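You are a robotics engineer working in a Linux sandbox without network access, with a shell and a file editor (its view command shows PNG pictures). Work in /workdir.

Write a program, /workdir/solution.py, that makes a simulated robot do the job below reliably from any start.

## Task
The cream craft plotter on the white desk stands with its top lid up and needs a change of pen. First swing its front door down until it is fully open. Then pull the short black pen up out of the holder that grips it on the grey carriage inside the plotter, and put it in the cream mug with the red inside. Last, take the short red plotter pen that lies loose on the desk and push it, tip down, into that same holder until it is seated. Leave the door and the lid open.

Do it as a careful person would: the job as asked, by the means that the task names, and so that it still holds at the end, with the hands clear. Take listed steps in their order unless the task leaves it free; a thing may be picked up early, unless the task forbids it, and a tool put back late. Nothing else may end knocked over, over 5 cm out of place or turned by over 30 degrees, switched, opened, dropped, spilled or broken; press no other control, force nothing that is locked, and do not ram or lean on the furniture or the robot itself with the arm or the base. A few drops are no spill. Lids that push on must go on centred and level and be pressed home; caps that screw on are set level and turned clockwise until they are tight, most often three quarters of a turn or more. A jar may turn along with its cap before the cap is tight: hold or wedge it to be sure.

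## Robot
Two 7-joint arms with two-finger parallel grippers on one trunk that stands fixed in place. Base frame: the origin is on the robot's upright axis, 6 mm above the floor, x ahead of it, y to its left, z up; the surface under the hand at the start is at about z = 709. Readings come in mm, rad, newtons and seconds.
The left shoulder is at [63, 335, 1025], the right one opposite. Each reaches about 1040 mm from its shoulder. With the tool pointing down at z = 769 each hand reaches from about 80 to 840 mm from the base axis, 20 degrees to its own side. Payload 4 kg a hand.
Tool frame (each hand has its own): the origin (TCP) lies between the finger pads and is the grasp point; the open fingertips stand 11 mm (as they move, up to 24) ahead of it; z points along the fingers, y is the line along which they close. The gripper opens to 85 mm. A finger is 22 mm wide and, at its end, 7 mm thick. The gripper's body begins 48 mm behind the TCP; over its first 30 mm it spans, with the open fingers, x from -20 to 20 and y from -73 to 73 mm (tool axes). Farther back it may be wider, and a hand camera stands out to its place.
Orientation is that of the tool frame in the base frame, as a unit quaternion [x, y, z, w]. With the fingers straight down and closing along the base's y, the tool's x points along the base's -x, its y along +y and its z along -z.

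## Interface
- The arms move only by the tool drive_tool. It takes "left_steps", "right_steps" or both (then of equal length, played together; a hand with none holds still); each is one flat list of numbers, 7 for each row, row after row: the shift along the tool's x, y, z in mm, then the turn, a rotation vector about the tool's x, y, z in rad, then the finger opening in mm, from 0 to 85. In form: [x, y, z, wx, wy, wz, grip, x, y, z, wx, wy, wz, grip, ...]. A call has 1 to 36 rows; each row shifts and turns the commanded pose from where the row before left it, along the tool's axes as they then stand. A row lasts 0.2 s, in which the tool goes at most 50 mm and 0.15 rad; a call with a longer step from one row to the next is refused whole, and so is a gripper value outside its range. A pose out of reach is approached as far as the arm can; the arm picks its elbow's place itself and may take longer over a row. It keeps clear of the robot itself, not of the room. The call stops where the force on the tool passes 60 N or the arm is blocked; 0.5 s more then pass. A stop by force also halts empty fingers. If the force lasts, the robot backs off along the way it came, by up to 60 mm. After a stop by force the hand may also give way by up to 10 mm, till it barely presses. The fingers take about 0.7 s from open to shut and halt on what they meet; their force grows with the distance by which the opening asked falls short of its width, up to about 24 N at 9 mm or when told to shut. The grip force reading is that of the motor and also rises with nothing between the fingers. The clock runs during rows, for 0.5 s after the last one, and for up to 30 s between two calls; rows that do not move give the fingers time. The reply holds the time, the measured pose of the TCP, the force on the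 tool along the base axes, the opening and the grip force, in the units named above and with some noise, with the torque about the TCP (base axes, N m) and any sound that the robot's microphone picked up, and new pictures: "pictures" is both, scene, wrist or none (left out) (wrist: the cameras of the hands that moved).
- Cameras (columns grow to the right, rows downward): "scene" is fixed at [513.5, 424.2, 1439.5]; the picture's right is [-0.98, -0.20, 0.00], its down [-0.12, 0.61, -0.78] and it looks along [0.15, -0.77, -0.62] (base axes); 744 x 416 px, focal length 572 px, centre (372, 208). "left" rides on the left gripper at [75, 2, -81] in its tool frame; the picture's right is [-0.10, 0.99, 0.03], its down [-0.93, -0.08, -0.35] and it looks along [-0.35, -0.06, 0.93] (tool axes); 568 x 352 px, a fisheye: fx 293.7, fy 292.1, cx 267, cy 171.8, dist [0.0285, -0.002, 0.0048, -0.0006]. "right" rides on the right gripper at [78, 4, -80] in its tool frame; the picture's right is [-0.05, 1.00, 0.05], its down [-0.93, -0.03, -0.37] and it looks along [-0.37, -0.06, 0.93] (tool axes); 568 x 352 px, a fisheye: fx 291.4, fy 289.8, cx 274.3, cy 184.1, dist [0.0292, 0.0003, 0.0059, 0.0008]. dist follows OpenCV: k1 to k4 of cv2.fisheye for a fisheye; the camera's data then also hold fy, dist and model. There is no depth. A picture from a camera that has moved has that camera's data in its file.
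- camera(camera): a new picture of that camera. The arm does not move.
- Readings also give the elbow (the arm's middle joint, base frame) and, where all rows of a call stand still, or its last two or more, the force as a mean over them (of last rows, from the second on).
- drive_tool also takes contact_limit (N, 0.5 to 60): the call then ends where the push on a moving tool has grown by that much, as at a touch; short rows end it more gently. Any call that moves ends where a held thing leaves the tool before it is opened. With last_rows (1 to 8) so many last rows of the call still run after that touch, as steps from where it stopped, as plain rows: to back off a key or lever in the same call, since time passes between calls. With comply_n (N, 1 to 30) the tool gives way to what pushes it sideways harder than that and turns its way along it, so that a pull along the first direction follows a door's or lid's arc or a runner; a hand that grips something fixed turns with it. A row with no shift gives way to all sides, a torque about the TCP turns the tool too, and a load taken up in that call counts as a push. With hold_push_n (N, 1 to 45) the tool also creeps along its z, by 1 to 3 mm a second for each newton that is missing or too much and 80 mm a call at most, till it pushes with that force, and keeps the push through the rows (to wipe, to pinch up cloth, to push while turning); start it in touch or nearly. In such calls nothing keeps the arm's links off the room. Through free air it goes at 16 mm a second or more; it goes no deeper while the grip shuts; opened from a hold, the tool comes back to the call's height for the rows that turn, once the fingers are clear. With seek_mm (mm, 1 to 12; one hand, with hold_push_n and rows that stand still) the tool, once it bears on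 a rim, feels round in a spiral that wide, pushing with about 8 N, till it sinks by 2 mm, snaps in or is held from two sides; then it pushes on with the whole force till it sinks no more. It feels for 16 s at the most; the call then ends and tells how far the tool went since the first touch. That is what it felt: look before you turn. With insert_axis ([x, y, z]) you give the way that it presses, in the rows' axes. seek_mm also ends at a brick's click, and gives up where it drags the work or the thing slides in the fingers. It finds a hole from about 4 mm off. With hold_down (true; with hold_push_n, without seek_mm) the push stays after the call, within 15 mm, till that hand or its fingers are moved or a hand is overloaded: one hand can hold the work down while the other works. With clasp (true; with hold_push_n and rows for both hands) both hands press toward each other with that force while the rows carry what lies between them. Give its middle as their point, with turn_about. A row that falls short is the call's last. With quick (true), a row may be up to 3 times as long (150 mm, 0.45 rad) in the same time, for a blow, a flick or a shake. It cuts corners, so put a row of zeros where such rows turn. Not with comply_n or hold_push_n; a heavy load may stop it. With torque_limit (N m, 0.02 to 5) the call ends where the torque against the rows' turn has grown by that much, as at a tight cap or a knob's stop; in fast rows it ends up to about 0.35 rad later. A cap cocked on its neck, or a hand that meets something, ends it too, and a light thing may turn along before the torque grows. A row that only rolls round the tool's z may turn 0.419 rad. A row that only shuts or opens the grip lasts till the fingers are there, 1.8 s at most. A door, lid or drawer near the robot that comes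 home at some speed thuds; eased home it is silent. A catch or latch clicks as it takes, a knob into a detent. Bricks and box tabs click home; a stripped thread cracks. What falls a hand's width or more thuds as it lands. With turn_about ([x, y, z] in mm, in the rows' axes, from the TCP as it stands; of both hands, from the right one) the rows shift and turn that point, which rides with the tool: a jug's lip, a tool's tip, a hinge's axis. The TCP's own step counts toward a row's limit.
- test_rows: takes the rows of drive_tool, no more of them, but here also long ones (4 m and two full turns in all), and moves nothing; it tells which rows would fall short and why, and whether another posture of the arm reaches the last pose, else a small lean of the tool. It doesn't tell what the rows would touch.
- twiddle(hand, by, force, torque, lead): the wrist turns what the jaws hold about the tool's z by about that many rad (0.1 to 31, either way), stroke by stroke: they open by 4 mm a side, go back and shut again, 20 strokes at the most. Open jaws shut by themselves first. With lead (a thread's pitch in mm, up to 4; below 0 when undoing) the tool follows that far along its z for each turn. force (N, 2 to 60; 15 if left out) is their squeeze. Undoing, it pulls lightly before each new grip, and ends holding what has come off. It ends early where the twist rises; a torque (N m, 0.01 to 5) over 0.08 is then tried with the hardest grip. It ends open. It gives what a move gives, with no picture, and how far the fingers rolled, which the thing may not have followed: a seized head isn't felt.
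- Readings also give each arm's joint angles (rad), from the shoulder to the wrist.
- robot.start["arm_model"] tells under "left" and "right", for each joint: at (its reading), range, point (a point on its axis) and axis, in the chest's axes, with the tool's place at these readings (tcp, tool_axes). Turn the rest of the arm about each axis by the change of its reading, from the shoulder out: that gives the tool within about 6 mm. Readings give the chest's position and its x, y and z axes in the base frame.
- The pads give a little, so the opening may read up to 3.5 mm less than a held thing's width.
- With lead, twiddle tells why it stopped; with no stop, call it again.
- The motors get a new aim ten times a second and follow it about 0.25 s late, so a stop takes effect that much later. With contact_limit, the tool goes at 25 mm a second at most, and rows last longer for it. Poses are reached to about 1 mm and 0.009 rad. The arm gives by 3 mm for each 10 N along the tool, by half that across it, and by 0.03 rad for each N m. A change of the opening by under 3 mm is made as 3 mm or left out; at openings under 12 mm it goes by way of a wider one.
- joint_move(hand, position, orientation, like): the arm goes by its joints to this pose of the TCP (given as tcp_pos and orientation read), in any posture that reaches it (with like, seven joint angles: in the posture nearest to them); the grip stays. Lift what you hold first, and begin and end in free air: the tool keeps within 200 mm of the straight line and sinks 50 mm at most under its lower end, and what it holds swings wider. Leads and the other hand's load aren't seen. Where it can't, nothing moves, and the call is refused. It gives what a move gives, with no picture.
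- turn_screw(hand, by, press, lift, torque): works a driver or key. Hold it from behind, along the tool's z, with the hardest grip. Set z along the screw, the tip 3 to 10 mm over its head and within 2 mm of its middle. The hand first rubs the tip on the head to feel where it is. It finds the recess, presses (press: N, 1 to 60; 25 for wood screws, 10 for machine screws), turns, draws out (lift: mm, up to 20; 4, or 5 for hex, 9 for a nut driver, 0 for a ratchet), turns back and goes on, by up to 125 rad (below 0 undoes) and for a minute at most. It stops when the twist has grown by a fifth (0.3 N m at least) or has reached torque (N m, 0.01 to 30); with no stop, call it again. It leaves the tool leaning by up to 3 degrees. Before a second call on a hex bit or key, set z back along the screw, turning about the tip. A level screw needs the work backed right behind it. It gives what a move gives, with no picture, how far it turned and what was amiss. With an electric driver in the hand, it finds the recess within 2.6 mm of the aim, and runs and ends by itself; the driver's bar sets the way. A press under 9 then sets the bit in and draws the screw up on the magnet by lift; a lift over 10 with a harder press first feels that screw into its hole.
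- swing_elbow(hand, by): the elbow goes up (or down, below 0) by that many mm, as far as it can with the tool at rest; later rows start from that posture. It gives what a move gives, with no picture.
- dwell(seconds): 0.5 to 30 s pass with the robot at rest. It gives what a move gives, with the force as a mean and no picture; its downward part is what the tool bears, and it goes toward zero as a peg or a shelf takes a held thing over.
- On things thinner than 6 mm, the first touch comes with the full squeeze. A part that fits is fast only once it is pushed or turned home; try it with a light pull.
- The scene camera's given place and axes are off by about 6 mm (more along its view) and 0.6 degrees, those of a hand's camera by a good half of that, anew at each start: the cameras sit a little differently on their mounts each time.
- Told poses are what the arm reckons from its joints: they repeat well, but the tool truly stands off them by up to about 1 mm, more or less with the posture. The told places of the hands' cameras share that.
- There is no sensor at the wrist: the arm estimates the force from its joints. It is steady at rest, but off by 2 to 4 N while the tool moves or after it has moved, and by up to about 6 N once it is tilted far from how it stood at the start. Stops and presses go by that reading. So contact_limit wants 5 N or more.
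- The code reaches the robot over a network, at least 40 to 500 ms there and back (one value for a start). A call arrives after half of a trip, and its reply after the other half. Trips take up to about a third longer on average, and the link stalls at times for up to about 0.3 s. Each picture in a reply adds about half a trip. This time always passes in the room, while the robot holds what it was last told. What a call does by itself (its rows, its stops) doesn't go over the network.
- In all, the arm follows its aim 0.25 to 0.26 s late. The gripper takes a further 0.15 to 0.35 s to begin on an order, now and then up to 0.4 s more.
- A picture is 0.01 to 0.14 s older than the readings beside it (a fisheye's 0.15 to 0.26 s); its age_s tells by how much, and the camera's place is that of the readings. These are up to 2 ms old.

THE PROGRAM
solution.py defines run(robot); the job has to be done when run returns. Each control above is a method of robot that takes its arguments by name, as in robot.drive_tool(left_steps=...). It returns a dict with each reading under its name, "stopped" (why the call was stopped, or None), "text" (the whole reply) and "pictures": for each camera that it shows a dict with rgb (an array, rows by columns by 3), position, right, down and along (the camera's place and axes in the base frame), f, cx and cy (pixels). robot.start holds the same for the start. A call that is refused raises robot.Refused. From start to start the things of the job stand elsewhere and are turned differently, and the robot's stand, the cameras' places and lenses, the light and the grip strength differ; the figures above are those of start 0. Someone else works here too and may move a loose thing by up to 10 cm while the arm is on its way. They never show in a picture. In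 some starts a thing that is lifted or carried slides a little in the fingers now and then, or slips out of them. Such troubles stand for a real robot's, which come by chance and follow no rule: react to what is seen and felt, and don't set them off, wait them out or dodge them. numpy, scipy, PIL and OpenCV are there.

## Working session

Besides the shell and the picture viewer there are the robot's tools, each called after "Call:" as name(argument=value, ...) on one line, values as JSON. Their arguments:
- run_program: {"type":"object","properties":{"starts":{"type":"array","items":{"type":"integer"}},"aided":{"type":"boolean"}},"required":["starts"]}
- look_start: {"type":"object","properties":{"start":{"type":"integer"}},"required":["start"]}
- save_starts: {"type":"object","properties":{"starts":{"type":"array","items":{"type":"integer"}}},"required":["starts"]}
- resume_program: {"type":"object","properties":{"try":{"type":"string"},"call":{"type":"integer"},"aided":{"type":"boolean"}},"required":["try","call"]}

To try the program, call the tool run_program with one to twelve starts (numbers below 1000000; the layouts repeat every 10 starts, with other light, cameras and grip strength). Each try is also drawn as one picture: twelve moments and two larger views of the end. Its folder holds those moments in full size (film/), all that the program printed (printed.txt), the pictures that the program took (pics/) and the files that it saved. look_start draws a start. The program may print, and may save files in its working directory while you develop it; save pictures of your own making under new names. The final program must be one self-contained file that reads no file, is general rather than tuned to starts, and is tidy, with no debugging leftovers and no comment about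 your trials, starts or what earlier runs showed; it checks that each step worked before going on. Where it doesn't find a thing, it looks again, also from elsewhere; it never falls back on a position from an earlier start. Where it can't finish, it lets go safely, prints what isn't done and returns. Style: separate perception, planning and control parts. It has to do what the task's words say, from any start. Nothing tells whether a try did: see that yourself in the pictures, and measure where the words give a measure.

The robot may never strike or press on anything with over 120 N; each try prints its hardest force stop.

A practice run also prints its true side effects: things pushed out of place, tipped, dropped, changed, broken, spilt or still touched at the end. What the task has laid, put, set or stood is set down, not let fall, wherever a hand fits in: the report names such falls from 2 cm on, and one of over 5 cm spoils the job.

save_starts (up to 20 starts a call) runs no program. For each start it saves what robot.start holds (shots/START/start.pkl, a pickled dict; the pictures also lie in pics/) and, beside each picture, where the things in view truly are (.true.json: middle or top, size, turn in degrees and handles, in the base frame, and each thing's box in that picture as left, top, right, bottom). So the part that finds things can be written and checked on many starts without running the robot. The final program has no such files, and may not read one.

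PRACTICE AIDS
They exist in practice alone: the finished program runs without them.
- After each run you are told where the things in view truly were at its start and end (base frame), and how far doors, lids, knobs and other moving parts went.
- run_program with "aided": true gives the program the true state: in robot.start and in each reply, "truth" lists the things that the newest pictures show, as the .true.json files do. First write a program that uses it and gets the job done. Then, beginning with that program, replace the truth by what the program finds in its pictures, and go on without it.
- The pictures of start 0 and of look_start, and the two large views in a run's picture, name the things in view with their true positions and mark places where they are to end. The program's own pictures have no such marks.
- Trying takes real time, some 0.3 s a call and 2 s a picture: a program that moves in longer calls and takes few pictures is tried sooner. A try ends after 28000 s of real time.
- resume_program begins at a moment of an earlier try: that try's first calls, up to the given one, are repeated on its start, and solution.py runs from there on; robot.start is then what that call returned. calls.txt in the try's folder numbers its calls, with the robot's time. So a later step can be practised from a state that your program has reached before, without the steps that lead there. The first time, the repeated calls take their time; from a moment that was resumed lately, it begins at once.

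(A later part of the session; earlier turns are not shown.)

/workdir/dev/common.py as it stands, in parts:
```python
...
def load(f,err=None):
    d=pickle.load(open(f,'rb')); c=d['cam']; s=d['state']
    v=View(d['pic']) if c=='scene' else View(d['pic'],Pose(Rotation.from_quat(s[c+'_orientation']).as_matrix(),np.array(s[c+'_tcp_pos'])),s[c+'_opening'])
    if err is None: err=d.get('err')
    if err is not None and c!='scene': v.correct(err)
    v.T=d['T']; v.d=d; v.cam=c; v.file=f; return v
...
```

Call:
run_program(starts=[82,83,84,85,86,87,88,89,90,91,92,93])

```text
start 82: the program ran to its end; ended at 421 s after 239 calls; force stops 0; side effects: none; picture: runs/041_start82/film.png
truly, at the start (base frame, mm): plotter front door middle [822.0, 279.0, 797.0], turned to 0.0 degrees (shut 0.0, open 88.0); plotter pen middle [956.0, 220.0, 799.0], turned -49.0 degrees; heart mug middle [843.0, -91.0, 781.0], turned 43.0 degrees; plotter pen middle [821.0, -276.0, 736.0], turned 41.0 degrees; tablet cover middle [469.0, 445.0, 739.0], turned to -0.0 degrees (shut 0.0, open 150.0); tablet middle [469.0, 445.0, 732.0], turned -53.0 degrees; stiff dust cover middle [571.0, 670.0, 881.0], turned -49.0 degrees; vinyl scraper card middle [729.0, 490.0, 837.0], turned -56.0 degrees; weeding pick middle [755.0, 487.0, 855.0], turned -64.0 degrees
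truly, at the end (base frame, mm): plotter front door middle [784.0, 246.0, 749.0], turned to 88.0 degrees (shut 0.0, open 88.0); heart mug middle [843.0, -91.0, 781.0], turned 43.0 degrees; plotter pen middle [955.0, 220.0, 799.0], turned 31.0 degrees; pen holder top [956.0, 220.0, 757.0], turned -49.0 degrees; stiff dust cover middle [571.0, 670.0, 881.0], turned -49.0 degrees; tablet cover middle [469.0, 445.0, 739.0], turned to -0.0 degrees (shut 0.0, open 150.0); tablet middle [469.0, 445.0, 732.0], turned -53.0 degrees; padded floral pouch middle [332.0, 627.0, 758.0]; spiral coloring book middle [333.0, 626.0, 738.0], turned -57.0 degrees; sewing machine middle [576.0, 690.0, 875.0], turned -49.0 degrees; drawing pad middle [333.0, 623.0, 730.0], turned -56.0 degrees
truly, parts that move: plotter front door turns from 0 (shut) to 88 (open) degrees: 0 at the start, 0 to 88 on the way, 88 at the end; tablet cover turns from 0 (shut) to 150 (open) degrees: -0 at the start, -0 to -0 on the way, -0 at the end; plotter power key slides from 0 (shut) to 2 (open) mm: -0 at the start, -0 to -0 on the way, -0 at the end; plotter lid turns from 0 (shut) to 92 (open) degrees: 92 at the start, 92 to 92 on the way, 92 at the end; plotter heart key slides from 0 (shut) to 2 (open) mm: -0 at the start, -0 to -0 on the way, -0 at the end; plotter star key slides from 0 (shut) to 2 (open) mm: -0 at the start, -0 to -0 on the way, -0 at the end; plotter slider slides from -34 (shut) to 34 (open) mm: 0 at the start, -1.5 to 0.3 on the way, 0.1 at the end; plotter carriage slides from 0 (shut) to 283 (open) mm: 0 at the start, 0 to 0.4 on the way, 0.2 at the end
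The pen is changed.

start 83: the program ran to its end; ended at 382 s after 192 calls; force stops 0; side effects: none; picture: runs/041_start83/film.png
truly, at the start (base frame, mm): plotter front door middle [796.0, 108.0, 790.0], turned to 0.0 degrees (shut 0.0, open 88.0); plotter pen middle [863.0, -20.0, 792.0], turned -88.0 degrees; heart mug middle [635.0, -191.0, 768.0], turned -132.0 degrees; plotter pen middle [443.0, -249.0, 730.0], turned -2.0 degrees; pen holder top [863.0, -20.0, 751.0], turned -88.0 degrees; headphone cord middle [501.0, -364.0, 724.0]; headphones middle [614.0, -362.0, 735.0], turned -92.0 degrees; store flyer middle [354.0, -357.0, 722.0], its own corners [[369.0, -276.0, 722.0], [277.0, -387.0, 722.0], [340.0, -439.0, 722.0], [431.0, -327.0, 722.0]], 100% lying open; birthday coupon middle [382.0, -386.0, 723.0], its own corners [[381.0, -322.0, 722.0], [326.0, -415.0, 723.0], [384.0, -449.0, 722.0], [439.0, -356.0, 722.0]], 100% lying open; receipt middle [359.0, -385.0, 723.0], its own corners [[357.0, -328.0, 723.0], [313.0, -419.0, 722.0], [362.0, -442.0, 722.0], [405.0, -351.0, 722.0]], 100% lying open; headphone jack plug middle [521.0, -458.0, 725.0], turned -108.0 degrees; glasses case flap middle [411.0, -500.0, 761.0], turned to -0.0 degrees (shut 0.0, open 140.0); candle lid middle [602.0, -545.0, 799.0], turned -150.0 degrees; glasses case middle [412.0, -493.0, 742.0], turned -94.0 degrees; mint box middle [518.0, -508.0, 728.0], turned -56.0 degrees; sea postcard middle [692.0, -404.0, 722.0], turned -80.0 degrees
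truly, at the end (base frame, mm): plotter front door middle [746.0, 106.0, 743.0], turned to 88.0 degrees (shut 0.0, open 88.0); heart mug middle [635.0, -191.0, 768.0], turned -132.0 degrees; plotter pen middle [863.0, -20.0, 792.0], turned -90.0 degrees; pen holder top [863.0, -20.0, 751.0], turned -87.0 degrees; glasses case flap middle [411.0, -500.0, 761.0], turned to -0.0 degrees (shut 0.0, open 140.0); glasses case middle [412.0, -493.0, 742.0], turned -94.0 degrees; receipt middle [359.0, -385.0, 723.0], its own corners [[357.0, -328.0, 723.0], [313.0, -419.0, 722.0], [362.0, -442.0, 722.0], [405.0, -351.0, 722.0]], 100% lying open; birthday coupon middle [382.0, -386.0, 723.0], its own corners [[381.0, -322.0, 722.0], [326.0, -415.0, 723.0], [384.0, -449.0, 722.0], [439.0, -356.0, 722.0]], 100% lying open; envelope middle [276.0, -529.0, 730.0], its own corners [[242.0, -449.0, 730.0], [216.0, -591.0, 730.0], [310.0, -608.0, 730.0], [336.0, -467.0, 730.0]], 100% lying open; store flyer middle [354.0, -357.0, 722.0], its own corners [[369.0, -276.0, 722.0], [277.0, -387.0, 722.0], [340.0, -439.0, 722.0], [431.0, -327.0, 722.0]], 100% lying open; padded mailer middle [271.0, -526.0, 726.0]; gift tag middle [380.0, -584.0, 722.0], turned -98.0 degrees; candle lid middle [602.0, -545.0, 799.0], turned -150.0 degrees; headphone cord middle [501.0, -364.0, 724.0]; headphone jack plug middle [521.0, -458.0, 725.0], turned -108.0 degrees
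truly, parts that move: plotter front door turns from 0 (shut) to 88 (open) degrees: 0 at the start, 0 to 88 on the way, 88 at the end; glasses case flap turns from 0 (shut) to 140 (open) degrees: -0 at the start, -0 to -0 on the way, -0 at the end; plotter power key slides from 0 (shut) to 2 (open) mm: -0 at the start, -0 to -0 on the way, -0 at the end; plotter lid turns from 0 (shut) to 92 (open) degrees: 92 at the start, 92 to 92 on the way, 92 at the end; plotter heart key slides from 0 (shut) to 2 (open) mm: -0 at the start, -0 to -0 on the way, -0 at the end; plotter pen holder slides from 0 (shut) to 9 (open) mm: -0 at the start, -0 to 8.6 on the way, 0 at the end; plotter slider slides from -34 (shut) to 34 (open) mm: 0 at the start, -0.6 to 3.1 on the way, 0.9 at the end; plotter star key slides from 0 (shut) to 2 (open) mm: -0 at the start, -0 to -0 on the way, -0 at the end
The pen is changed.

start 84: the program ran to its end; ended at 294 s after 182 calls; force stops 0; side effects: none; picture: runs/041_start84/film.png
truly, at the start (base frame, mm): plotter front door middle [898.0, 70.0, 776.0], turned to 0.0 degrees (shut 0.0, open 88.0); plotter pen middle [951.0, -62.0, 778.0], turned -93.0 degrees; heart mug middle [725.0, -191.0, 760.0], turned 153.0 degrees; plotter pen middle [519.0, -246.0, 716.0], turned -5.0 degrees; pen holder top [951.0, -62.0, 737.0], turned -93.0 degrees; store flyer middle [418.0, -343.0, 709.0], its own corners [[441.0, -264.0, 709.0], [340.0, -364.0, 709.0], [396.0, -422.0, 709.0], [497.0, -322.0, 709.0]], 100% lying open; receipt middle [421.0, -371.0, 709.0], its own corners [[424.0, -314.0, 709.0], [372.0, -399.0, 709.0], [418.0, -427.0, 709.0], [469.0, -342.0, 709.0]], 100% lying open; birthday coupon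 middle [444.0, -371.0, 710.0], its own corners [[448.0, -308.0, 709.0], [386.0, -394.0, 710.0], [439.0, -433.0, 709.0], [501.0, -347.0, 709.0]], 100% lying open; glasses case flap middle [461.0, -489.0, 750.0], turned to -0.0 degrees (shut 0.0, open 140.0); headphone cord middle [562.0, -364.0, 710.0]
truly, at the end (base frame, mm): plotter front door middle [849.0, 73.0, 729.0], turned to 88.0 degrees (shut 0.0, open 88.0); heart mug middle [725.0, -191.0, 760.0], turned 153.0 degrees; plotter pen middle [956.0, -62.0, 777.0], turned -97.0 degrees; pen holder top [956.0, -62.0, 736.0], turned -93.0 degrees; glasses case flap middle [461.0, -489.0, 750.0], turned to -0.0 degrees (shut 0.0, open 140.0); envelope middle [325.0, -504.0, 717.0], its own corners [[299.0, -422.0, 717.0], [259.0, -559.0, 716.0], [350.0, -585.0, 717.0], [390.0, -449.0, 717.0]], 100% lying open; padded mailer middle [320.0, -501.0, 712.0]; receipt middle [421.0, -371.0, 709.0], its own corners [[424.0, -314.0, 709.0], [372.0, -399.0, 709.0], [418.0, -427.0, 709.0], [469.0, -342.0, 709.0]], 100% lying open; glasses case middle [462.0, -482.0, 730.0], turned -99.0 degrees; store flyer middle [418.0, -343.0, 709.0], its own corners [[441.0, -264.0, 709.0], [340.0, -364.0, 709.0], [396.0, -422.0, 709.0], [497.0, -322.0, 709.0]], 100% lying open; birthday coupon middle [444.0, -371.0, 710.0], its own corners [[448.0, -308.0, 709.0], [386.0, -394.0, 710.0], [439.0, -433.0, 709.0], [501.0, -347.0, 709.0]], 100% lying open
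truly, parts that move: plotter front door turns from 0 (shut) to 88 (open) degrees: 0 at the start, 0 to 88 on the way, 88 at the end; glasses case flap turns from 0 (shut) to 140 (open) degrees: -0 at the start, -0 to -0 on the way, -0 at the end; plotter lid turns from 0 (shut) to 92 (open) degrees: 92 at the start, 92 to 92 on the way, 92 at the end; plotter power key slides from 0 (shut) to 2 (open) mm: -0 at the start, -0 to -0 on the way, -0 at the end; plotter pen holder slides from 0 (shut) to 9 (open) mm: -0 at the start, -0 to 8.5 on the way, 0.7 at the end; plotter heart key slides from 0 (shut) to 2 (open) mm: -0 at the start, -0 to -0 on the way, -0 at the end; plotter slider slides from -33 (shut) to 33 (open) mm: 0 at the start, 0 to 8.8 on the way, 5.8 at the end; plotter star key slides from 0 (shut) to 2 (open) mm: -0 at the start, -0 to -0 on the way, -0 at the end
The pen is changed.

start 85: the program ran to its end; ended at 391 s after 208 calls; force stops 0; side effects: none; picture: runs/041_start85/film.png
truly, at the start (base frame, mm): plotter front door middle [912.0, 165.0, 782.0], turned to 0.0 degrees (shut 0.0, open 88.0); plotter pen middle [984.0, 40.0, 784.0], turned -85.0 degrees; heart mug middle [703.0, -121.0, 760.0], turned -14.0 degrees; plotter pen middle [576.0, -205.0, 722.0], turned 11.0 degrees; pen holder top [984.0, 40.0, 743.0], turned -85.0 degrees; store flyer middle [489.0, -317.0, 714.0], its own corners [[501.0, -235.0, 714.0], [413.0, -349.0, 714.0], [478.0, -399.0, 714.0], [566.0, -284.0, 714.0]], 100% lying open; receipt middle [496.0, -344.0, 715.0], its own corners [[491.0, -287.0, 715.0], [451.0, -380.0, 715.0], [500.0, -401.0, 714.0], [540.0, -309.0, 714.0]], 100% lying open; birthday coupon middle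 [519.0, -344.0, 715.0], its own corners [[515.0, -281.0, 715.0], [464.0, -376.0, 715.0], [523.0, -407.0, 714.0], [574.0, -313.0, 714.0]], 100% lying open
truly, at the end (base frame, mm): plotter front door middle [863.0, 160.0, 735.0], turned to 88.0 degrees (shut 0.0, open 88.0); plotter pen middle [684.0, -114.0, 727.0], turned -156.0 degrees; heart mug middle [703.0, -121.0, 760.0], turned -13.0 degrees; plotter pen middle [982.0, 40.0, 784.0], turned -88.0 degrees; pen holder top [982.0, 40.0, 743.0], turned -85.0 degrees; envelope middle [418.0, -491.0, 722.0], its own corners [[381.0, -413.0, 722.0], [360.0, -556.0, 722.0], [455.0, -569.0, 722.0], [476.0, -427.0, 722.0]], 100% lying open; padded mailer middle [413.0, -489.0, 718.0]; glasses case flap middle [552.0, -457.0, 754.0], turned to -0.0 degrees (shut 0.0, open 140.0)
truly, parts that move: plotter front door turns from 0 (shut) to 88 (open) degrees: 0 at the start, 0 to 88 on the way, 88 at the end; glasses case flap turns from 0 (shut) to 140 (open) degrees: -0 at the start, -0 to -0 on the way, -0 at the end; plotter power key slides from 0 (shut) to 2 (open) mm: -0 at the start, -0 to -0 on the way, -0 at the end; plotter heart key slides from 0 (shut) to 2 (open) mm: -0 at the start, -0 to -0 on the way, -0 at the end; plotter lid turns from 0 (shut) to 92 (open) degrees: 92 at the start, 92 to 92 on the way, 92 at the end; plotter pen holder slides from 0 (shut) to 9 (open) mm: -0 at the start, -0 to 8.6 on the way, 0.1 at the end; plotter slider slides from -34 (shut) to 34 (open) mm: 0 at the start, -3 to 0 on the way, -1.8 at the end; plotter star key slides from 0 (shut) to 2 (open) mm: -0 at the start, -0 to -0 on the way, -0 at the end
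The pen is changed.

start 86: the program ran to its end; ended at 327 s after 223 calls; force stops 0; side effects: none; picture: runs/041_start86/film.png
truly, at the start (base frame, mm): plotter front door middle [857.0, 232.0, 775.0], turned to 0.0 degrees (shut 0.0, open 88.0); plotter pen middle [989.0, 180.0, 777.0], turned -47.0 degrees; heart mug middle [877.0, -131.0, 759.0], turned -135.0 degrees; plotter pen middle [821.0, -265.0, 716.0], turned 50.0 degrees; pen holder top [989.0, 180.0, 736.0], turned -47.0 degrees; tablet cover middle [508.0, 380.0, 718.0], turned to -0.0 degrees (shut 0.0, open 150.0); tablet middle [508.0, 380.0, 712.0], turned -51.0 degrees
truly, at the end (base frame, mm): plotter front door middle [822.0, 199.0, 728.0], turned to 88.0 degrees (shut 0.0, open 88.0); heart mug middle [877.0, -131.0, 759.0], turned -135.0 degrees; plotter pen middle [991.0, 182.0, 775.0], turned -104.0 degrees; pen holder top [991.0, 182.0, 735.0], turned -47.0 degrees; stiff dust cover middle [598.0, 603.0, 857.0], turned -47.0 degrees; padded floral pouch middle [368.0, 552.0, 737.0]; spiral coloring book middle [368.0, 551.0, 717.0], turned -55.0 degrees; drawing pad middle [368.0, 548.0, 710.0], turned -54.0 degrees; sewing machine middle [602.0, 623.0, 851.0], turned -47.0 degrees
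truly, parts that move: plotter front door turns from 0 (shut) to 88 (open) degrees: 0 at the start, 0 to 88 on the way, 88 at the end; tablet cover turns from 0 (shut) to 150 (open) degrees: -0 at the start, -0 to -0 on the way, -0 at the end; plotter lid turns from 0 (shut) to 92 (open) degrees: 92 at the start, 92 to 92 on the way, 92 at the end; plotter pen holder slides from 0 (shut) to 9 (open) mm: -0 at the start, -0 to 8.5 on the way, 1.7 at the end; plotter slider slides from -33 (shut) to 33 (open) mm: 0 at the start, -0.4 to 2.6 on the way, 2.6 at the end; plotter carriage slides from 0 (shut) to 275 (open) mm: 0 at the start, 0 to 0.1 on the way, 0 at the end; plotter power key slides from 0 (shut) to 2 (open) mm: -0 at the start, -0 to -0 on the way, -0 at the end; plotter heart key slides from 0 (shut) to 2 (open) mm: -0 at the start, -0 to -0 on the way, -0 at the end
The pen is changed.

start 87: the program ran to its end; ended at 297 s after 197 calls; force stops 0; side effects: none; picture: runs/041_start87/film.png
truly, at the start (base frame, mm): plotter front door middle [809.0, 187.0, 772.0], turned to 0.0 degrees (shut 0.0, open 88.0); plotter pen middle [883.0, 66.0, 774.0], turned -84.0 degrees; heart mug middle [611.0, -120.0, 756.0], turned 12.0 degrees; plotter pen middle [501.0, -255.0, 713.0], turned 5.0 degrees; pen holder top [883.0, 66.0, 733.0], turned -84.0 degrees; store flyer middle [404.0, -299.0, 705.0], its own corners [[413.0, -217.0, 705.0], [330.0, -333.0, 705.0], [395.0, -380.0, 705.0], [478.0, -265.0, 705.0]], 100% lying open
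truly, at the end (base frame, mm): plotter front door middle [761.0, 182.0, 725.0], turned to 88.0 degrees (shut 0.0, open 88.0); plotter pen middle [591.0, -118.0, 719.0], turned 66.0 degrees; heart mug middle [611.0, -120.0, 756.0], turned 12.0 degrees; plotter pen middle [885.0, 66.0, 774.0], turned 19.0 degrees; pen holder top [886.0, 66.0, 733.0], turned -84.0 degrees; glasses case flap middle [469.0, -436.0, 744.0], turned to -0.0 degrees (shut 0.0, open 140.0); envelope middle [338.0, -473.0, 713.0], its own corners [[299.0, -396.0, 713.0], [282.0, -537.0, 713.0], [376.0, -549.0, 713.0], [393.0, -408.0, 713.0]], 100% lying open; padded mailer middle [333.0, -470.0, 709.0]; glasses case middle [469.0, -429.0, 725.0], turned -90.0 degrees; receipt middle [411.0, -325.0, 706.0], its own corners [[404.0, -269.0, 706.0], [367.0, -362.0, 705.0], [417.0, -382.0, 705.0], [454.0, -289.0, 705.0]], 100% lying open; gift tag middle [444.0, -520.0, 705.0], turned -94.0 degrees; birthday coupon middle [431.0, -325.0, 706.0], its own corners [[425.0, -263.0, 705.0], [378.0, -358.0, 706.0], [437.0, -388.0, 705.0], [485.0, -293.0, 705.0]], 100% lying open
truly, parts that move: plotter front door turns from 0 (shut) to 88 (open) degrees: 0 at the start, 0 to 88 on the way, 88 at the end; glasses case flap turns from 0 (shut) to 140 (open) degrees: -0 at the start, -0 to -0 on the way, -0 at the end; plotter lid turns from 0 (shut) to 92 (open) degrees: 92 at the start, 92 to 92 on the way, 92 at the end; plotter power key slides from 0 (shut) to 2 (open) mm: -0 at the start, -0 to -0 on the way, -0 at the end; plotter pen holder slides from 0 (shut) to 9 (open) mm: -0 at the start, -0 to 8.5 on the way, 0 at the end; plotter heart key slides from 0 (shut) to 2 (open) mm: -0 at the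 start, -0 to -0 on the way, -0 at the end; plotter slider slides from -33 (shut) to 33 (open) mm: 0 at the start, -0.2 to 6.9 on the way, 2.8 at the end; plotter star key slides from 0 (shut) to 2 (open) mm: -0 at the start, -0 to -0 on the way, -0 at the end
The pen is changed.

start 88: the program ran to its end; ended at 331 s after 194 calls; force stops 0; side effects: none; picture: runs/041_start88/film.png
truly, at the start (base frame, mm): plotter front door middle [839.0, 161.0, 775.0], turned to 0.0 degrees (shut 0.0, open 88.0); plotter pen middle [915.0, 41.0, 777.0], turned -83.0 degrees; heart mug middle [646.0, -144.0, 757.0], turned 165.0 degrees; plotter pen middle [538.0, -282.0, 716.0], turned 7.0 degrees; pen holder top [915.0, 41.0, 736.0], turned -83.0 degrees; grid craft mat middle [683.0, 161.0, 709.0], turned -83.0 degrees; tablet cover middle [647.0, 484.0, 719.0], turned to -0.0 degrees (shut 0.0, open 150.0); tablet middle [647.0, 484.0, 712.0], turned -88.0 degrees
truly, at the end (base frame, mm): plotter front door middle [792.0, 155.0, 729.0], turned to 88.0 degrees (shut 0.0, open 88.0); plotter pen middle [665.0, -151.0, 727.0], turned -117.0 degrees; heart mug middle [646.0, -144.0, 757.0], turned 165.0 degrees; plotter pen middle [917.0, 41.0, 777.0], turned 17.0 degrees; pen holder top [918.0, 41.0, 736.0], turned -83.0 degrees; glasses case flap middle [511.0, -467.0, 752.0], turned to -0.0 degrees (shut 0.0, open 140.0); envelope middle [381.0, -501.0, 716.0], its own corners [[341.0, -426.0, 716.0], [326.0, -567.0, 716.0], [420.0, -577.0, 716.0], [435.0, -436.0, 716.0]], 100% lying open; padded mailer middle [374.0, -501.0, 712.0]; receipt middle [451.0, -354.0, 709.0], its own corners [[444.0, -299.0, 709.0], [409.0, -391.0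, 709.0], [458.0, -410.0, 708.0], [493.0, -318.0, 709.0]], 100% lying open; glasses case middle [511.0, -458.0, 731.0], turned -90.0 degrees; store flyer middle [444.0, -328.0, 709.0], its own corners [[452.0, -247.0, 708.0], [371.0, -363.0, 708.0], [436.0, -409.0, 708.0], [517.0, -293.0, 708.0]], 100% lying open; birthday coupon middle [474.0, -356.0, 711.0], its own corners [[468.0, -294.0, 709.0], [422.0, -389.0, 710.0], [481.0, -418.0, 714.0], [527.0, -323.0, 708.0]], 100% lying open
truly, parts that move: plotter front door turns from 0 (shut) to 88 (open) degrees: 0 at the start, 0 to 88 on the way, 88 at the end; tablet cover turns from 0 (shut) to 150 (open) degrees: -0 at the start, -0 to -0 on the way, -0 at the end; glasses case flap turns from 0 (shut) to 140 (open) degrees: -0 at the start, -0 to -0 on the way, -0 at the end; plotter power key slides from 0 (shut) to 2 (open) mm: -0 at the start, -0 to -0 on the way, -0 at the end; plotter heart key slides from 0 (shut) to 2 (open) mm: -0 at the start, -0 to -0 on the way, -0 at the end; plotter lid turns from 0 (shut) to 92 (open) degrees: 92 at the start, 92 to 92 on the way, 92 at the end; plotter pen holder slides from 0 (shut) to 8 (open) mm: -0 at the start, -0 to 8.5 on the way, -0 at the end; plotter slider slides from -33 (shut) to 33 (open) mm: 0 at the start, 0 to 4.2 on the way, 3.2 at the end
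The pen is changed.

start 89: the program ran to its end; ended at 301 s after 186 calls; force stops 0; side effects: none; picture: runs/041_start89/film.png
truly, at the start (base frame, mm): plotter front door middle [843.0, 116.0, 797.0], turned to 0.0 degrees (shut 0.0, open 88.0); plotter pen middle [901.0, -19.0, 799.0], turned -92.0 degrees; heart mug middle [672.0, -140.0, 773.0], turned 169.0 degrees; plotter pen middle [463.0, -289.0, 735.0], turned -2.0 degrees; pen holder top [901.0, -19.0, 757.0], turned -92.0 degrees; grid craft mat middle [683.0, 141.0, 728.0], turned -92.0 degrees; store flyer middle [359.0, -320.0, 728.0], its own corners [[380.0, -238.0, 728.0], [278.0, -344.0, 728.0], [338.0, -401.0, 728.0], [439.0, -296.0, 728.0]], 100% lying open; birthday coupon middle [385.0, -345.0, 729.0], its own corners [[388.0, -281.0, 728.0], [326.0, -371.0, 728.0], [382.0, -410.0, 728.0], [445.0, -320.0, 728.0]], 100% lying open; tablet cover middle [698.0, 479.0, 738.0], turned to -0.0 degrees (shut 0.0, open 150.0); headphone cord middle [507.0, -339.0, 729.0]; receipt middle [362.0, -348.0, 728.0], its own corners [[364.0, -290.0, 728.0], [312.0, -379.0, 728.0], [360.0, -406.0, 728.0], [411.0, -318.0, 728.0]], 100% lying open; tablet middle [698.0, 479.0, 732.0], turned -97.0 degrees
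truly, at the end (base frame, mm): plotter front door middle [793.0, 118.0, 749.0], turned to 88.0 degrees (shut 0.0, open 88.0); plotter pen middle [695.0, -139.0, 745.0], turned -116.0 degrees; heart mug middle [672.0, -140.0, 773.0], turned 169.0 degrees; plotter pen middle [903.0, -18.0, 798.0], turned 10.0 degrees; pen holder top [903.0, -18.0, 756.0], turned -92.0 degrees; glasses case flap middle [405.0, -472.0, 772.0], turned to -0.0 degrees (shut 0.0, open 140.0); glasses case middle [406.0, -464.0, 751.0], turned -98.0 degrees; envelope middle [266.0, -488.0, 736.0], its own corners [[238.0, -404.0, 736.0], [200.0, -546.0, 736.0], [294.0, -571.0, 736.0], [332.0, -430.0, 736.0]], 100% lying open; padded mailer middle [261.0, -485.0, 731.0]; receipt middle [362.0, -348.0, 728.0], its own corners [[364.0, -290.0, 728.0], [312.0, -379.0, 728.0], [360.0, -406.0, 728.0], [411.0, -318.0, 728.0]], 100% lying open; birthday coupon middle [390.0, -345.0, 729.0], its own corners [[395.0, -280.0, 728.0], [330.0, -368.0, 729.0], [385.0, -409.0, 728.0], [450.0, -321.0, 728.0]], 100% lying open; store flyer middle [359.0, -320.0, 728.0], its own corners [[380.0, -238.0, 728.0], [278.0, -344.0, 728.0], [338.0, -401.0, 728.0], [439.0, -296.0, 728.0]], 100% lying open; gift tag middle [367.0, -552.0, 728.0], turned -102.0 degrees; candle lid middle [594.0, -530.0, 806.0], turned -154.0 degrees; mint box middle [513.0, -486.0, 733.0], turned -60.0 degrees; headphone jack plug middle [520.0, -435.0, 730.0], turned -112.0 degrees
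truly, parts that move: plotter front door turns from 0 (shut) to 88 (open) degrees: 0 at the start, 0 to 88 on the way, 88 at the end; tablet cover turns from 0 (shut) to 150 (open) degrees: -0 at the start, -0 to -0 on the way, -0 at the end; glasses case flap turns from 0 (shut) to 140 (open) degrees: -0 at the start, -0 to -0 on the way, -0 at the end; plotter lid turns from 0 (shut) to 92 (open) degrees: 92 at the start, 92 to 92 on the way, 92 at the end; plotter power key slides from 0 (shut) to 2 (open) mm: -0 at the start, -0 to -0 on the way, -0 at the end; plotter pen holder slides from 0 (shut) to 9 (open) mm: -0 at the start, -0 to 8.8 on the way, 0.8 at the end; plotter slider slides from -34 (shut) to 34 (open) mm: 0 at the start, 0 to 2.8 on the way, 2.8 at the end; plotter heart key slides from 0 (shut) to 2 (open) mm: -0 at the start, -0 to -0 on the way, -0 at the end
The pen is changed.

start 90: the program ran to its end; ended at 297 s after 189 calls; force stops 0; side effects: none; picture: runs/041_start90/film.png
truly, at the start (base frame, mm): plotter front door middle [842.0, -26.0, 777.0], turned to 0.0 degrees (shut 0.0, open 88.0); plotter pen middle [889.0, -161.0, 779.0], turned -96.0 degrees; heart mug middle [592.0, -292.0, 757.0], turned 173.0 degrees; plotter pen middle [452.0, -325.0, 717.0], turned -9.0 degrees; pen holder top [889.0, -161.0, 738.0], turned -96.0 degrees; headphone cord middle [513.0, -451.0, 718.0]; headphones middle [528.0, -522.0, 728.0], turned 39.0 degrees; candle lid middle [558.0, -640.0, 785.0], turned -158.0 degrees; birthday coupon middle [363.0, -447.0, 710.0], its own corners [[364.0, -384.0, 710.0], [306.0, -474.0, 710.0], [363.0, -510.0, 709.0], [420.0, -420.0, 709.0]], 100% lying open; headphone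 jack plug middle [546.0, -557.0, 712.0], turned -61.0 degrees; store flyer middle [342.0, -419.0, 709.0], its own corners [[367.0, -341.0, 709.0], [261.0, -437.0, 709.0], [316.0, -497.0, 709.0], [422.0, -401.0, 709.0]], 100% lying open; receipt middle [343.0, -447.0, 710.0], its own corners [[348.0, -391.0, 710.0], [293.0, -474.0, 710.0], [337.0, -503.0, 709.0], [393.0, -420.0, 709.0]], 100% lying open; mint box middle [480.0, -592.0, 715.0], turned -62.0 degrees; lamp neck middle [850.0, -579.0, 1142.0], turned to 0.0 degrees (shut -15.0, open 35.0); lamp head middle [873.0, -349.0, 1201.0], turned to 0.0 degrees (shut -20.0, open 35.0); jar candle middle [558.0, -640.0, 749.0], turned -158.0 degrees
truly, at the end (base frame, mm): plotter front door middle [793.0, -21.0, 730.0], turned to 88.0 degrees (shut 0.0, open 88.0); plotter pen middle [614.0, -303.0, 722.0], turned 98.0 degrees; heart mug middle [592.0, -292.0, 757.0], turned 173.0 degrees; plotter pen middle [890.0, -161.0, 779.0], turned -44.0 degrees; pen holder top [890.0, -161.0, 738.0], turned -96.0 degrees; glasses case flap middle [344.0, -611.0, 749.0], turned to -0.0 degrees (shut 0.0, open 140.0); receipt middle [343.0, -447.0, 710.0], its own corners [[348.0, -391.0, 710.0], [293.0, -474.0, 710.0], [337.0, -503.0, 709.0], [393.0, -420.0, 709.0]], 100% lying open; birthday coupon middle [363.0, -447.0, 710.0], its own corners [[364.0, -384.0, 710.0], [306.0, -474.0, 710.0], [363.0, -510.0, 709.0], [420.0, -420.0, 709.0]], 100% lying open; store flyer middle [342.0, -419.0, 709.0], its own corners [[367.0, -341.0, 709.0], [261.0, -437.0, 709.0], [316.0, -497.0, 709.0], [422.0, -401.0, 709.0]], 100% lying open; glasses case middle [350.0, -606.0, 729.0], turned -142.0 degrees; envelope middle [228.0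, -575.0, 717.0], its own corners [[202.0, -493.0, 717.0], [162.0, -630.0, 717.0], [253.0, -657.0, 717.0], [294.0, -520.0, 717.0]], 100% lying open; headphone cord middle [513.0, -451.0, 718.0]
truly, parts that move: plotter front door turns from 0 (shut) to 88 (open) degrees: 0 at the start, 0 to 88 on the way, 88 at the end; lamp neck turns from -15 (shut) to 35 (open) degrees: 0 at the start, 0 to 0 on the way, 0 at the end; lamp head turns from -20 (shut) to 35 (open) degrees: 0 at the start, 0 to 0 on the way, 0 at the end; glasses case flap turns from 0 (shut) to 140 (open) degrees: -0 at the start, -0 to -0 on the way, -0 at the end; plotter lid turns from 0 (shut) to 92 (open) degrees: 92 at the start, 92 to 92 on the way, 92 at the end; plotter power key slides from 0 (shut) to 2 (open) mm: -0 at the start, -0 to -0 on the way, -0 at the end; plotter pen holder slides from 0 (shut) to 9 (open) mm: -0 at the start, -0 to 8.6 on the way, -0 at the end; plotter slider slides from -33 (shut) to 33 (open) mm: 0 at the start, -1.2 to 1.4 on the way, 1.3 at the end
The pen is changed.

start 91: the program ran to its end; ended at 295 s after 191 calls; force stops 0; side effects: none; picture: runs/041_start91/film.png
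truly, at the start (base frame, mm): plotter front door middle [802.0, 55.0, 750.0], turned to 0.0 degrees (shut 0.0, open 88.0); plotter pen middle [851.0, -75.0, 752.0], turned -94.0 degrees; heart mug middle [549.0, -197.0, 733.0], turned -5.0 degrees; plotter pen middle [420.0, -312.0, 692.0], turned -13.0 degrees; pen holder top [851.0, -75.0, 712.0], turned -94.0 degrees; headphone cord middle [458.0, -343.0, 687.0]; headphones middle [573.0, -375.0, 698.0], turned -98.0 degrees; grid craft mat middle [652.0, 85.0, 686.0], turned -94.0 degrees; candle lid middle [543.0, -547.0, 761.0], turned -156.0 degrees; headphone jack plug middle [482.0, -426.0, 688.0], turned -100.0 degrees; glasses case flap middle [366.0, -483.0, 725.0], turned to -0.0 degrees (shut 0.0, open 140.0); birthday coupon middle [352.0, -368.0, 686.0], its own corners [[357.0, -307.0, 685.0], [295.0, -390.0, 686.0], [346.0, -429.0, 685.0], [409.0, -346.0, 685.0]], 100% lying open; store flyer middle [328.0, -339.0, 685.0], its own corners [[351.0, -263.0, 685.0], [251.0, -359.0, 685.0], [305.0, -416.0, 685.0], [405.0, -320.0, 685.0]], 100% lying open; receipt middle [330.0, -366.0, 686.0], its own corners [[334.0, -312.0, 686.0], [282.0, -394.0, 685.0], [326.0, -421.0, 685.0], [377.0, -339.0, 685.0]], 100% lying open; lamp neck middle [824.0, -480.0, 1104.0], turned to 0.0 degrees (shut -15.0, open 35.0); mint box middle [468.0, -504.0, 690.0], turned -66.0 degrees
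truly, at the end (base frame, mm): plotter front door middle [754.0, 58.0, 705.0], turned to 88.0 degrees (shut 0.0, open 88.0); plotter pen middle [530.0, -194.0, 698.0], turned -146.0 degrees; heart mug middle [549.0, -197.0, 733.0], turned -5.0 degrees; plotter pen middle [854.0, -73.0, 752.0], turned 44.0 degrees; pen holder top [855.0, -74.0, 712.0], turned -94.0 degrees; glasses case flap middle [366.0, -483.0, 725.0], turned to -0.0 degrees (shut 0.0, open 140.0); glasses case middle [368.0, -476.0, 705.0], turned -100.0 degrees; candle lid middle [543.0, -547.0, 761.0], turned -156.0 degrees; receipt middle [330.0, -366.0, 686.0], its own corners [[334.0, -312.0, 686.0], [282.0, -394.0, 685.0], [326.0, -421.0, 685.0], [377.0, -339.0, 685.0]], 100% lying open; birthday coupon middle [358.0, -369.0, 686.0], its own corners [[364.0, -308.0, 685.0], [300.0, -390.0, 686.0], [351.0, -430.0, 685.0], [415.0, -348.0, 685.0]], 100% lying open
truly, parts that move: plotter front door turns from 0 (shut) to 88 (open) degrees: 0 at the start, 0 to 88 on the way, 88 at the end; glasses case flap turns from 0 (shut) to 140 (open) degrees: -0 at the start, -0 to -0 on the way, -0 at the end; lamp neck turns from -15 (shut) to 35 (open) degrees: 0 at the start, 0 to 0 on the way, 0 at the end; tablet cover turns from 0 (shut) to 150 (open) degrees: -0 at the start, -0 to -0 on the way, -0 at the end; plotter lid turns from 0 (shut) to 92 (open) degrees: 92 at the start, 92 to 92 on the way, 92 at the end; plotter power key slides from 0 (shut) to 2 (open) mm: -0 at the start, -0 to -0 on the way, -0 at the end; plotter pen holder slides from 0 (shut) to 8 (open) mm: -0 at the start, -0 to 8.3 on the way, 0.1 at the end; plotter slider slides from -32 (shut) to 32 (open) mm: 0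 at the start, -0.1 to 7.8 on the way, 3.7 at the end
The pen is changed.

start 92: the program ran to its end; ended at 345 s after 213 calls; force stops 0; side effects: none; picture: runs/041_start92/film.png
truly, at the start (base frame, mm): plotter front door middle [822.0, 279.0, 797.0], turned to 0.0 degrees (shut 0.0, open 88.0); plotter pen middle [956.0, 220.0, 799.0], turned -49.0 degrees; heart mug middle [843.0, -91.0, 781.0], turned 43.0 degrees; plotter pen middle [821.0, -276.0, 736.0], turned 41.0 degrees; tablet cover middle [469.0, 445.0, 739.0], turned to -0.0 degrees (shut 0.0, open 150.0); tablet middle [469.0, 445.0, 732.0], turned -53.0 degrees; vinyl scraper card middle [729.0, 490.0, 837.0], turned -56.0 degrees; weeding pick middle [755.0, 487.0, 855.0], turned -64.0 degrees; stiff dust cover middle [571.0, 670.0, 881.0], turned -49.0 degrees; sewing machine middle [576.0, 690.0, 875.0], turned -49.0 degrees; grid craft mat middle [688.0, 188.0, 729.0], turned -49.0 degrees; charging cable plug middle [503.0, 623.0, 731.0], turned 41.0 degrees; plotter lid middle [923.0, 367.0, 924.0], turned to 92.0 degrees (shut 0.0, open 92.0)
truly, at the end (base frame, mm): plotter front door middle [784.0, 246.0, 749.0], turned to 88.0 degrees (shut 0.0, open 88.0); heart mug middle [843.0, -91.0, 781.0], turned 43.0 degrees; plotter pen middle [955.0, 220.0, 799.0], turned 32.0 degrees; pen holder top [956.0, 220.0, 757.0], turned -49.0 degrees; stiff dust cover middle [571.0, 670.0, 881.0], turned -49.0 degrees; tablet cover middle [469.0, 445.0, 739.0], turned to -0.0 degrees (shut 0.0, open 150.0); padded floral pouch middle [332.0, 627.0, 758.0]; tablet middle [469.0, 445.0, 732.0], turned -53.0 degrees; spiral coloring book middle [333.0,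 626.0, 738.0], turned -57.0 degrees; sewing machine middle [576.0, 690.0, 875.0], turned -49.0 degrees; drawing pad middle [333.0, 623.0, 730.0], turned -56.0 degrees
truly, parts that move: plotter front door turns from 0 (shut) to 88 (open) degrees: 0 at the start, 0 to 88 on the way, 88 at the end; tablet cover turns from 0 (shut) to 150 (open) degrees: -0 at the start, -0 to -0 on the way, -0 at the end; plotter lid turns from 0 (shut) to 92 (open) degrees: 92 at the start, 92 to 92 on the way, 92 at the end; plotter power key slides from 0 (shut) to 2 (open) mm: -0 at the start, -0 to -0 on the way, -0 at the end; plotter pen holder slides from 0 (shut) to 9 (open) mm: -0 at the start, -0 to 8.8 on the way, 0.6 at the end; plotter heart key slides from 0 (shut) to 2 (open) mm: -0 at the start, -0 to -0 on the way, -0 at the end; plotter slider slides from -34 (shut) to 34 (open) mm: 0 at the start, -2.6 to 0.1 on the way, -0 at the end; plotter star key slides from 0 (shut) to 2 (open) mm: -0 at the start, -0 to -0 on the way, -0 at the end
The pen is changed.

start 93: the program ran to its end; ended at 286 s after 185 calls; force stops 0; side effects: none; picture: runs/041_start93/film.png
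truly, at the start (base frame, mm): plotter front door middle [796.0, 108.0, 790.0], turned to 0.0 degrees (shut 0.0, open 88.0); plotter pen middle [863.0, -20.0, 792.0], turned -88.0 degrees; heart mug middle [635.0, -191.0, 768.0], turned -132.0 degrees; plotter pen middle [445.0, -250.0, 730.0], turned 4.0 degrees; pen holder top [863.0, -20.0, 751.0], turned -88.0 degrees; headphone cord middle [501.0, -364.0, 724.0]; grid craft mat middle [637.0, 120.0, 723.0], turned -87.0 degrees; headphones middle [614.0, -362.0, 735.0], turned -92.0 degrees; birthday coupon middle [382.0, -386.0, 723.0], its own corners [[381.0, -322.0, 722.0], [326.0, -415.0, 723.0], [384.0, -449.0, 722.0], [439.0, -356.0, 722.0]], 100% lying open; store flyer middle [354.0, -357.0, 722.0], its own corners [[369.0, -276.0, 722.0], [277.0, -387.0, 722.0], [340.0, -439.0, 722.0], [431.0, -327.0, 722.0]], 100% lying open; receipt middle [359.0, -385.0, 723.0], its own corners [[357.0, -328.0, 723.0], [313.0, -419.0, 722.0], [362.0, -442.0, 722.0], [405.0, -351.0, 722.0]], 100% lying open; glasses case flap middle [411.0, -500.0, 761.0], turned to -0.0 degrees (shut 0.0, open 140.0); headphone jack plug middle [521.0, -458.0, 725.0], turned -108.0 degrees; candle lid middle [602.0, -545.0, 799.0], turned -150.0 degrees; glasses case middle [412.0, -493.0, 742.0], turned -94.0 degrees; mint box middle [518.0, -508.0, 728.0], turned -56.0 degrees
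truly, at the end (base frame, mm): plotter front door middle [747.0, 106.0, 743.0], turned to 88.0 degrees (shut 0.0, open 88.0); heart mug middle [635.0, -191.0, 768.0], turned -132.0 degrees; plotter pen middle [863.0, -20.0, 792.0], turned -92.0 degrees; pen holder top [863.0, -20.0, 750.0], turned -88.0 degrees; glasses case flap middle [411.0, -500.0, 761.0], turned to -0.0 degrees (shut 0.0, open 140.0); glasses case middle [412.0, -493.0, 742.0], turned -94.0 degrees; receipt middle [359.0, -385.0, 723.0], its own corners [[357.0, -328.0, 723.0], [313.0, -419.0, 722.0], [362.0, -442.0, 722.0], [405.0, -351.0, 722.0]], 100% lying open; birthday coupon middle [382.0, -386.0, 723.0], its own corners [[381.0, -322.0, 722.0], [326.0, -415.0, 723.0], [384.0, -449.0, 722.0], [439.0, -356.0, 722.0]], 100% lying open; envelope middle [276.0, -529.0, 730.0], its own corners [[242.0, -449.0, 730.0], [216.0, -591.0, 730.0], [310.0, -608.0, 730.0], [336.0, -467.0, 730.0]], 100% lying open; store flyer middle [354.0, -357.0, 722.0], its own corners [[369.0, -276.0, 722.0], [277.0, -387.0, 722.0], [340.0, -439.0, 722.0], [431.0, -327.0, 722.0]], 100% lying open; padded mailer middle [271.0, -526.0, 726.0]; gift tag middle [380.0, -584.0, 722.0], turned -98.0 degrees; candle lid middle [602.0, -545.0, 799.0], turned -150.0 degrees; headphone cord middle [501.0, -364.0, 724.0]; headphone jack plug middle [521.0, -458.0, 725.0], turned -108.0 degrees; mint box middle [518.0, -508.0, 728.0], turned -56.0 degrees
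truly, parts that move: plotter front door turns from 0 (shut) to 88 (open) degrees: 0 at the start, 0 to 88 on the way, 88 at the end; glasses case flap turns from 0 (shut) to 140 (open) degrees: -0 at the start, -0 to -0 on the way, -0 at the end; tablet cover turns from 0 (shut) to 150 (open) degrees: -0 at the start, -0 to -0 on the way, -0 at the end; plotter lid turns from 0 (shut) to 92 (open) degrees: 92 at the start, 92 to 92 on the way, 92 at the end; plotter power key slides from 0 (shut) to 2 (open) mm: -0 at the start, -0 to -0 on the way, -0 at the end; plotter heart key slides from 0 (shut) to 2 (open) mm: -0 at the start, -0 to -0 on the way, -0 at the end; plotter pen holder slides from 0 (shut) to 9 (open) mm: -0 at the start, -0 to 8.6 on the way, 0.3 at the end; plotter slider slides from -34 (shut) to 34 (open) mm: 0 at the start, -1.6 to 1.5 on the way, 0.4 at the end
The pen is changed.
```

```bash
cd /workdir && cmp solution.py dev/cand_041.py && echo same && cat dev/peek.py && python3 dev/peek.py '041*'
```

```text
same
import sys,glob,json,cv2,numpy as np
ims=[]
for r in sorted(glob.glob('/workdir/runs/'+sys.argv[1]),key=lambda r:int(r.split('start')[-1])):
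    best=(0,None); fs=sorted(f for f in glob.glob(r+'/pics/*.png') if 'scene' not in f)
    for f in fs:
        j=json.load(open(f[:-4]+'.json')); al=[v for k,v in j.items() if 'along' in k][0]
        if al[2]>-0.93: continue
        im=cv2.imread(f).astype(float); c=im[120:230,220:330]; red=((c[...,2]-c[...,:2].max(-1))/(c[...,2]+20)>.25).mean()
        if red>0.3: best=(red,f)
    a=cv2.imread(best[1])[70:280,170:380] if best[1] else np.zeros((210,210,3),np.uint8)
    b=cv2.imread(fs[-1])[70:280,170:380]
    im=np.ascontiguousarray((255*(np.vstack([a,b])/255.)**.7).astype(np.uint8)); cv2.putText(im,r.split('start')[-1],(4,18),0,.6,(255,0,0),2); ims.append(im)
n=6 if len(ims)>10 else 5
while len(ims)%n: ims.append(ims[0]*0)
cv2.imwrite('/workdir/dev/o.png',np.vstack([np.hstack(ims[i:i+n]) for i in range(0,len(ims),n)]))
```

View /workdir/dev/o.png

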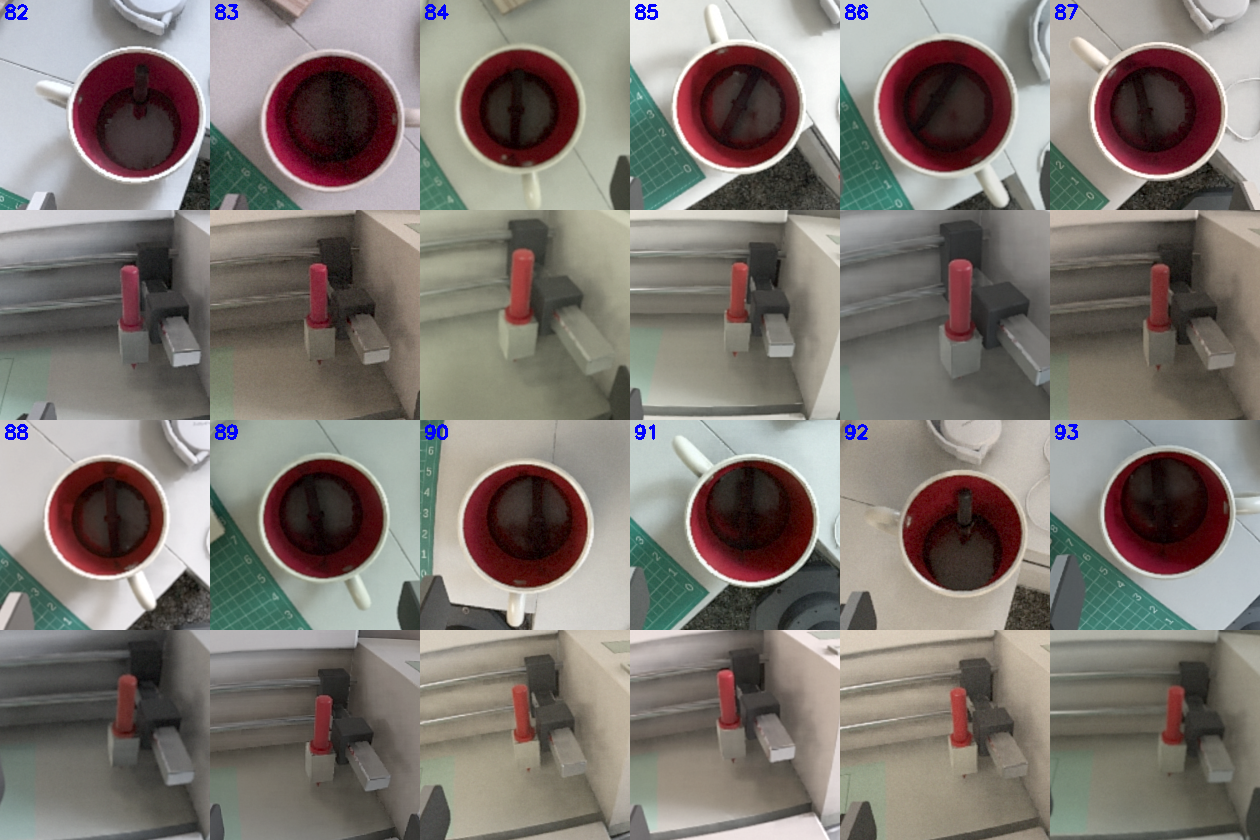

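```bash
cd /workdir && cat > /tmp/p83.py <<'E'
import glob,json,cv2,numpy as np
out=[]
for s in (83,93):
    r=glob.glob('/workdir/runs/041*start%d'%s)[0]
    got=[]
    for f in sorted(f for f in glob.glob(r+'/pics/*.png') if 'scene' not in f):
        j=json.load(open(f[:-4]+'.json')); al=[v for k,v in j.items() if 'along' in k][0]
        if al[2]>-0.93: continue
        im=cv2.imread(f).astype(float); c=im[120:230,220:330]
        if ((c[...,2]-c[...,:2].max(-1))/(c[...,2]+20)>.25).mean()>0.3: got.append(f)
    print(got)
    row=[]
    for f in (got[0],got[-1]):
        a=cv2.GaussianBlur(cv2.imread(f),(0,0),1.0)[90:280,190:380]
        a=np.clip(a/110.,0,1)**.8*255
        row.append(cv2.resize(a.astype(np.uint8),None,fx=2.4,fy=2.4,interpolation=cv2.INTER_CUBIC))
    out.append(np.hstack(row))
cv2.imwrite('/workdir/dev/mug_check_041.png',np.vstack(out))
E
python3 /tmp/p83.py; grep -nE "open\(|imwrite|truth|pickle|np\.load|np\.save" solution.py; python3 -m py_compile solution.py && echo compiles
```

```text
['/workdir/runs/041_start83/pics/039_left.png', '/workdir/runs/041_start83/pics/090_left.png', '/workdir/runs/041_start83/pics/104_left.png']
['/workdir/runs/041_start93/pics/084_left.png', '/workdir/runs/041_start93/pics/088_left.png', '/workdir/runs/041_start93/pics/096_left.png']
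compiles
```

View /workdir/dev/mug_check_041.png

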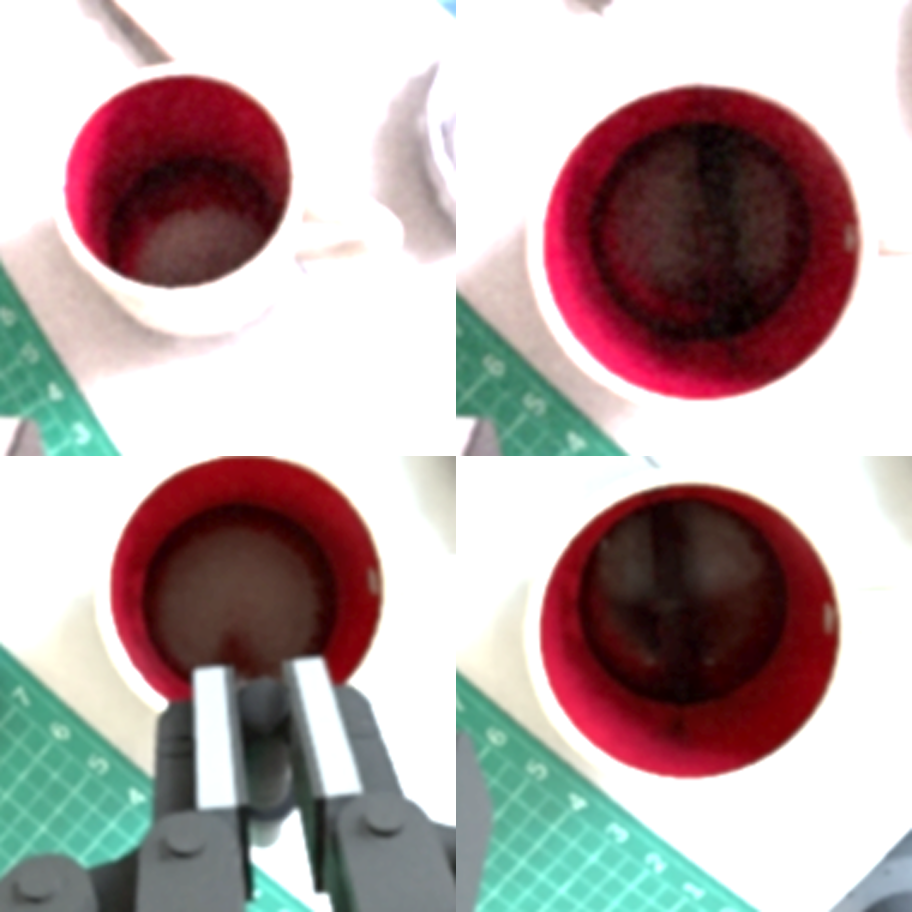

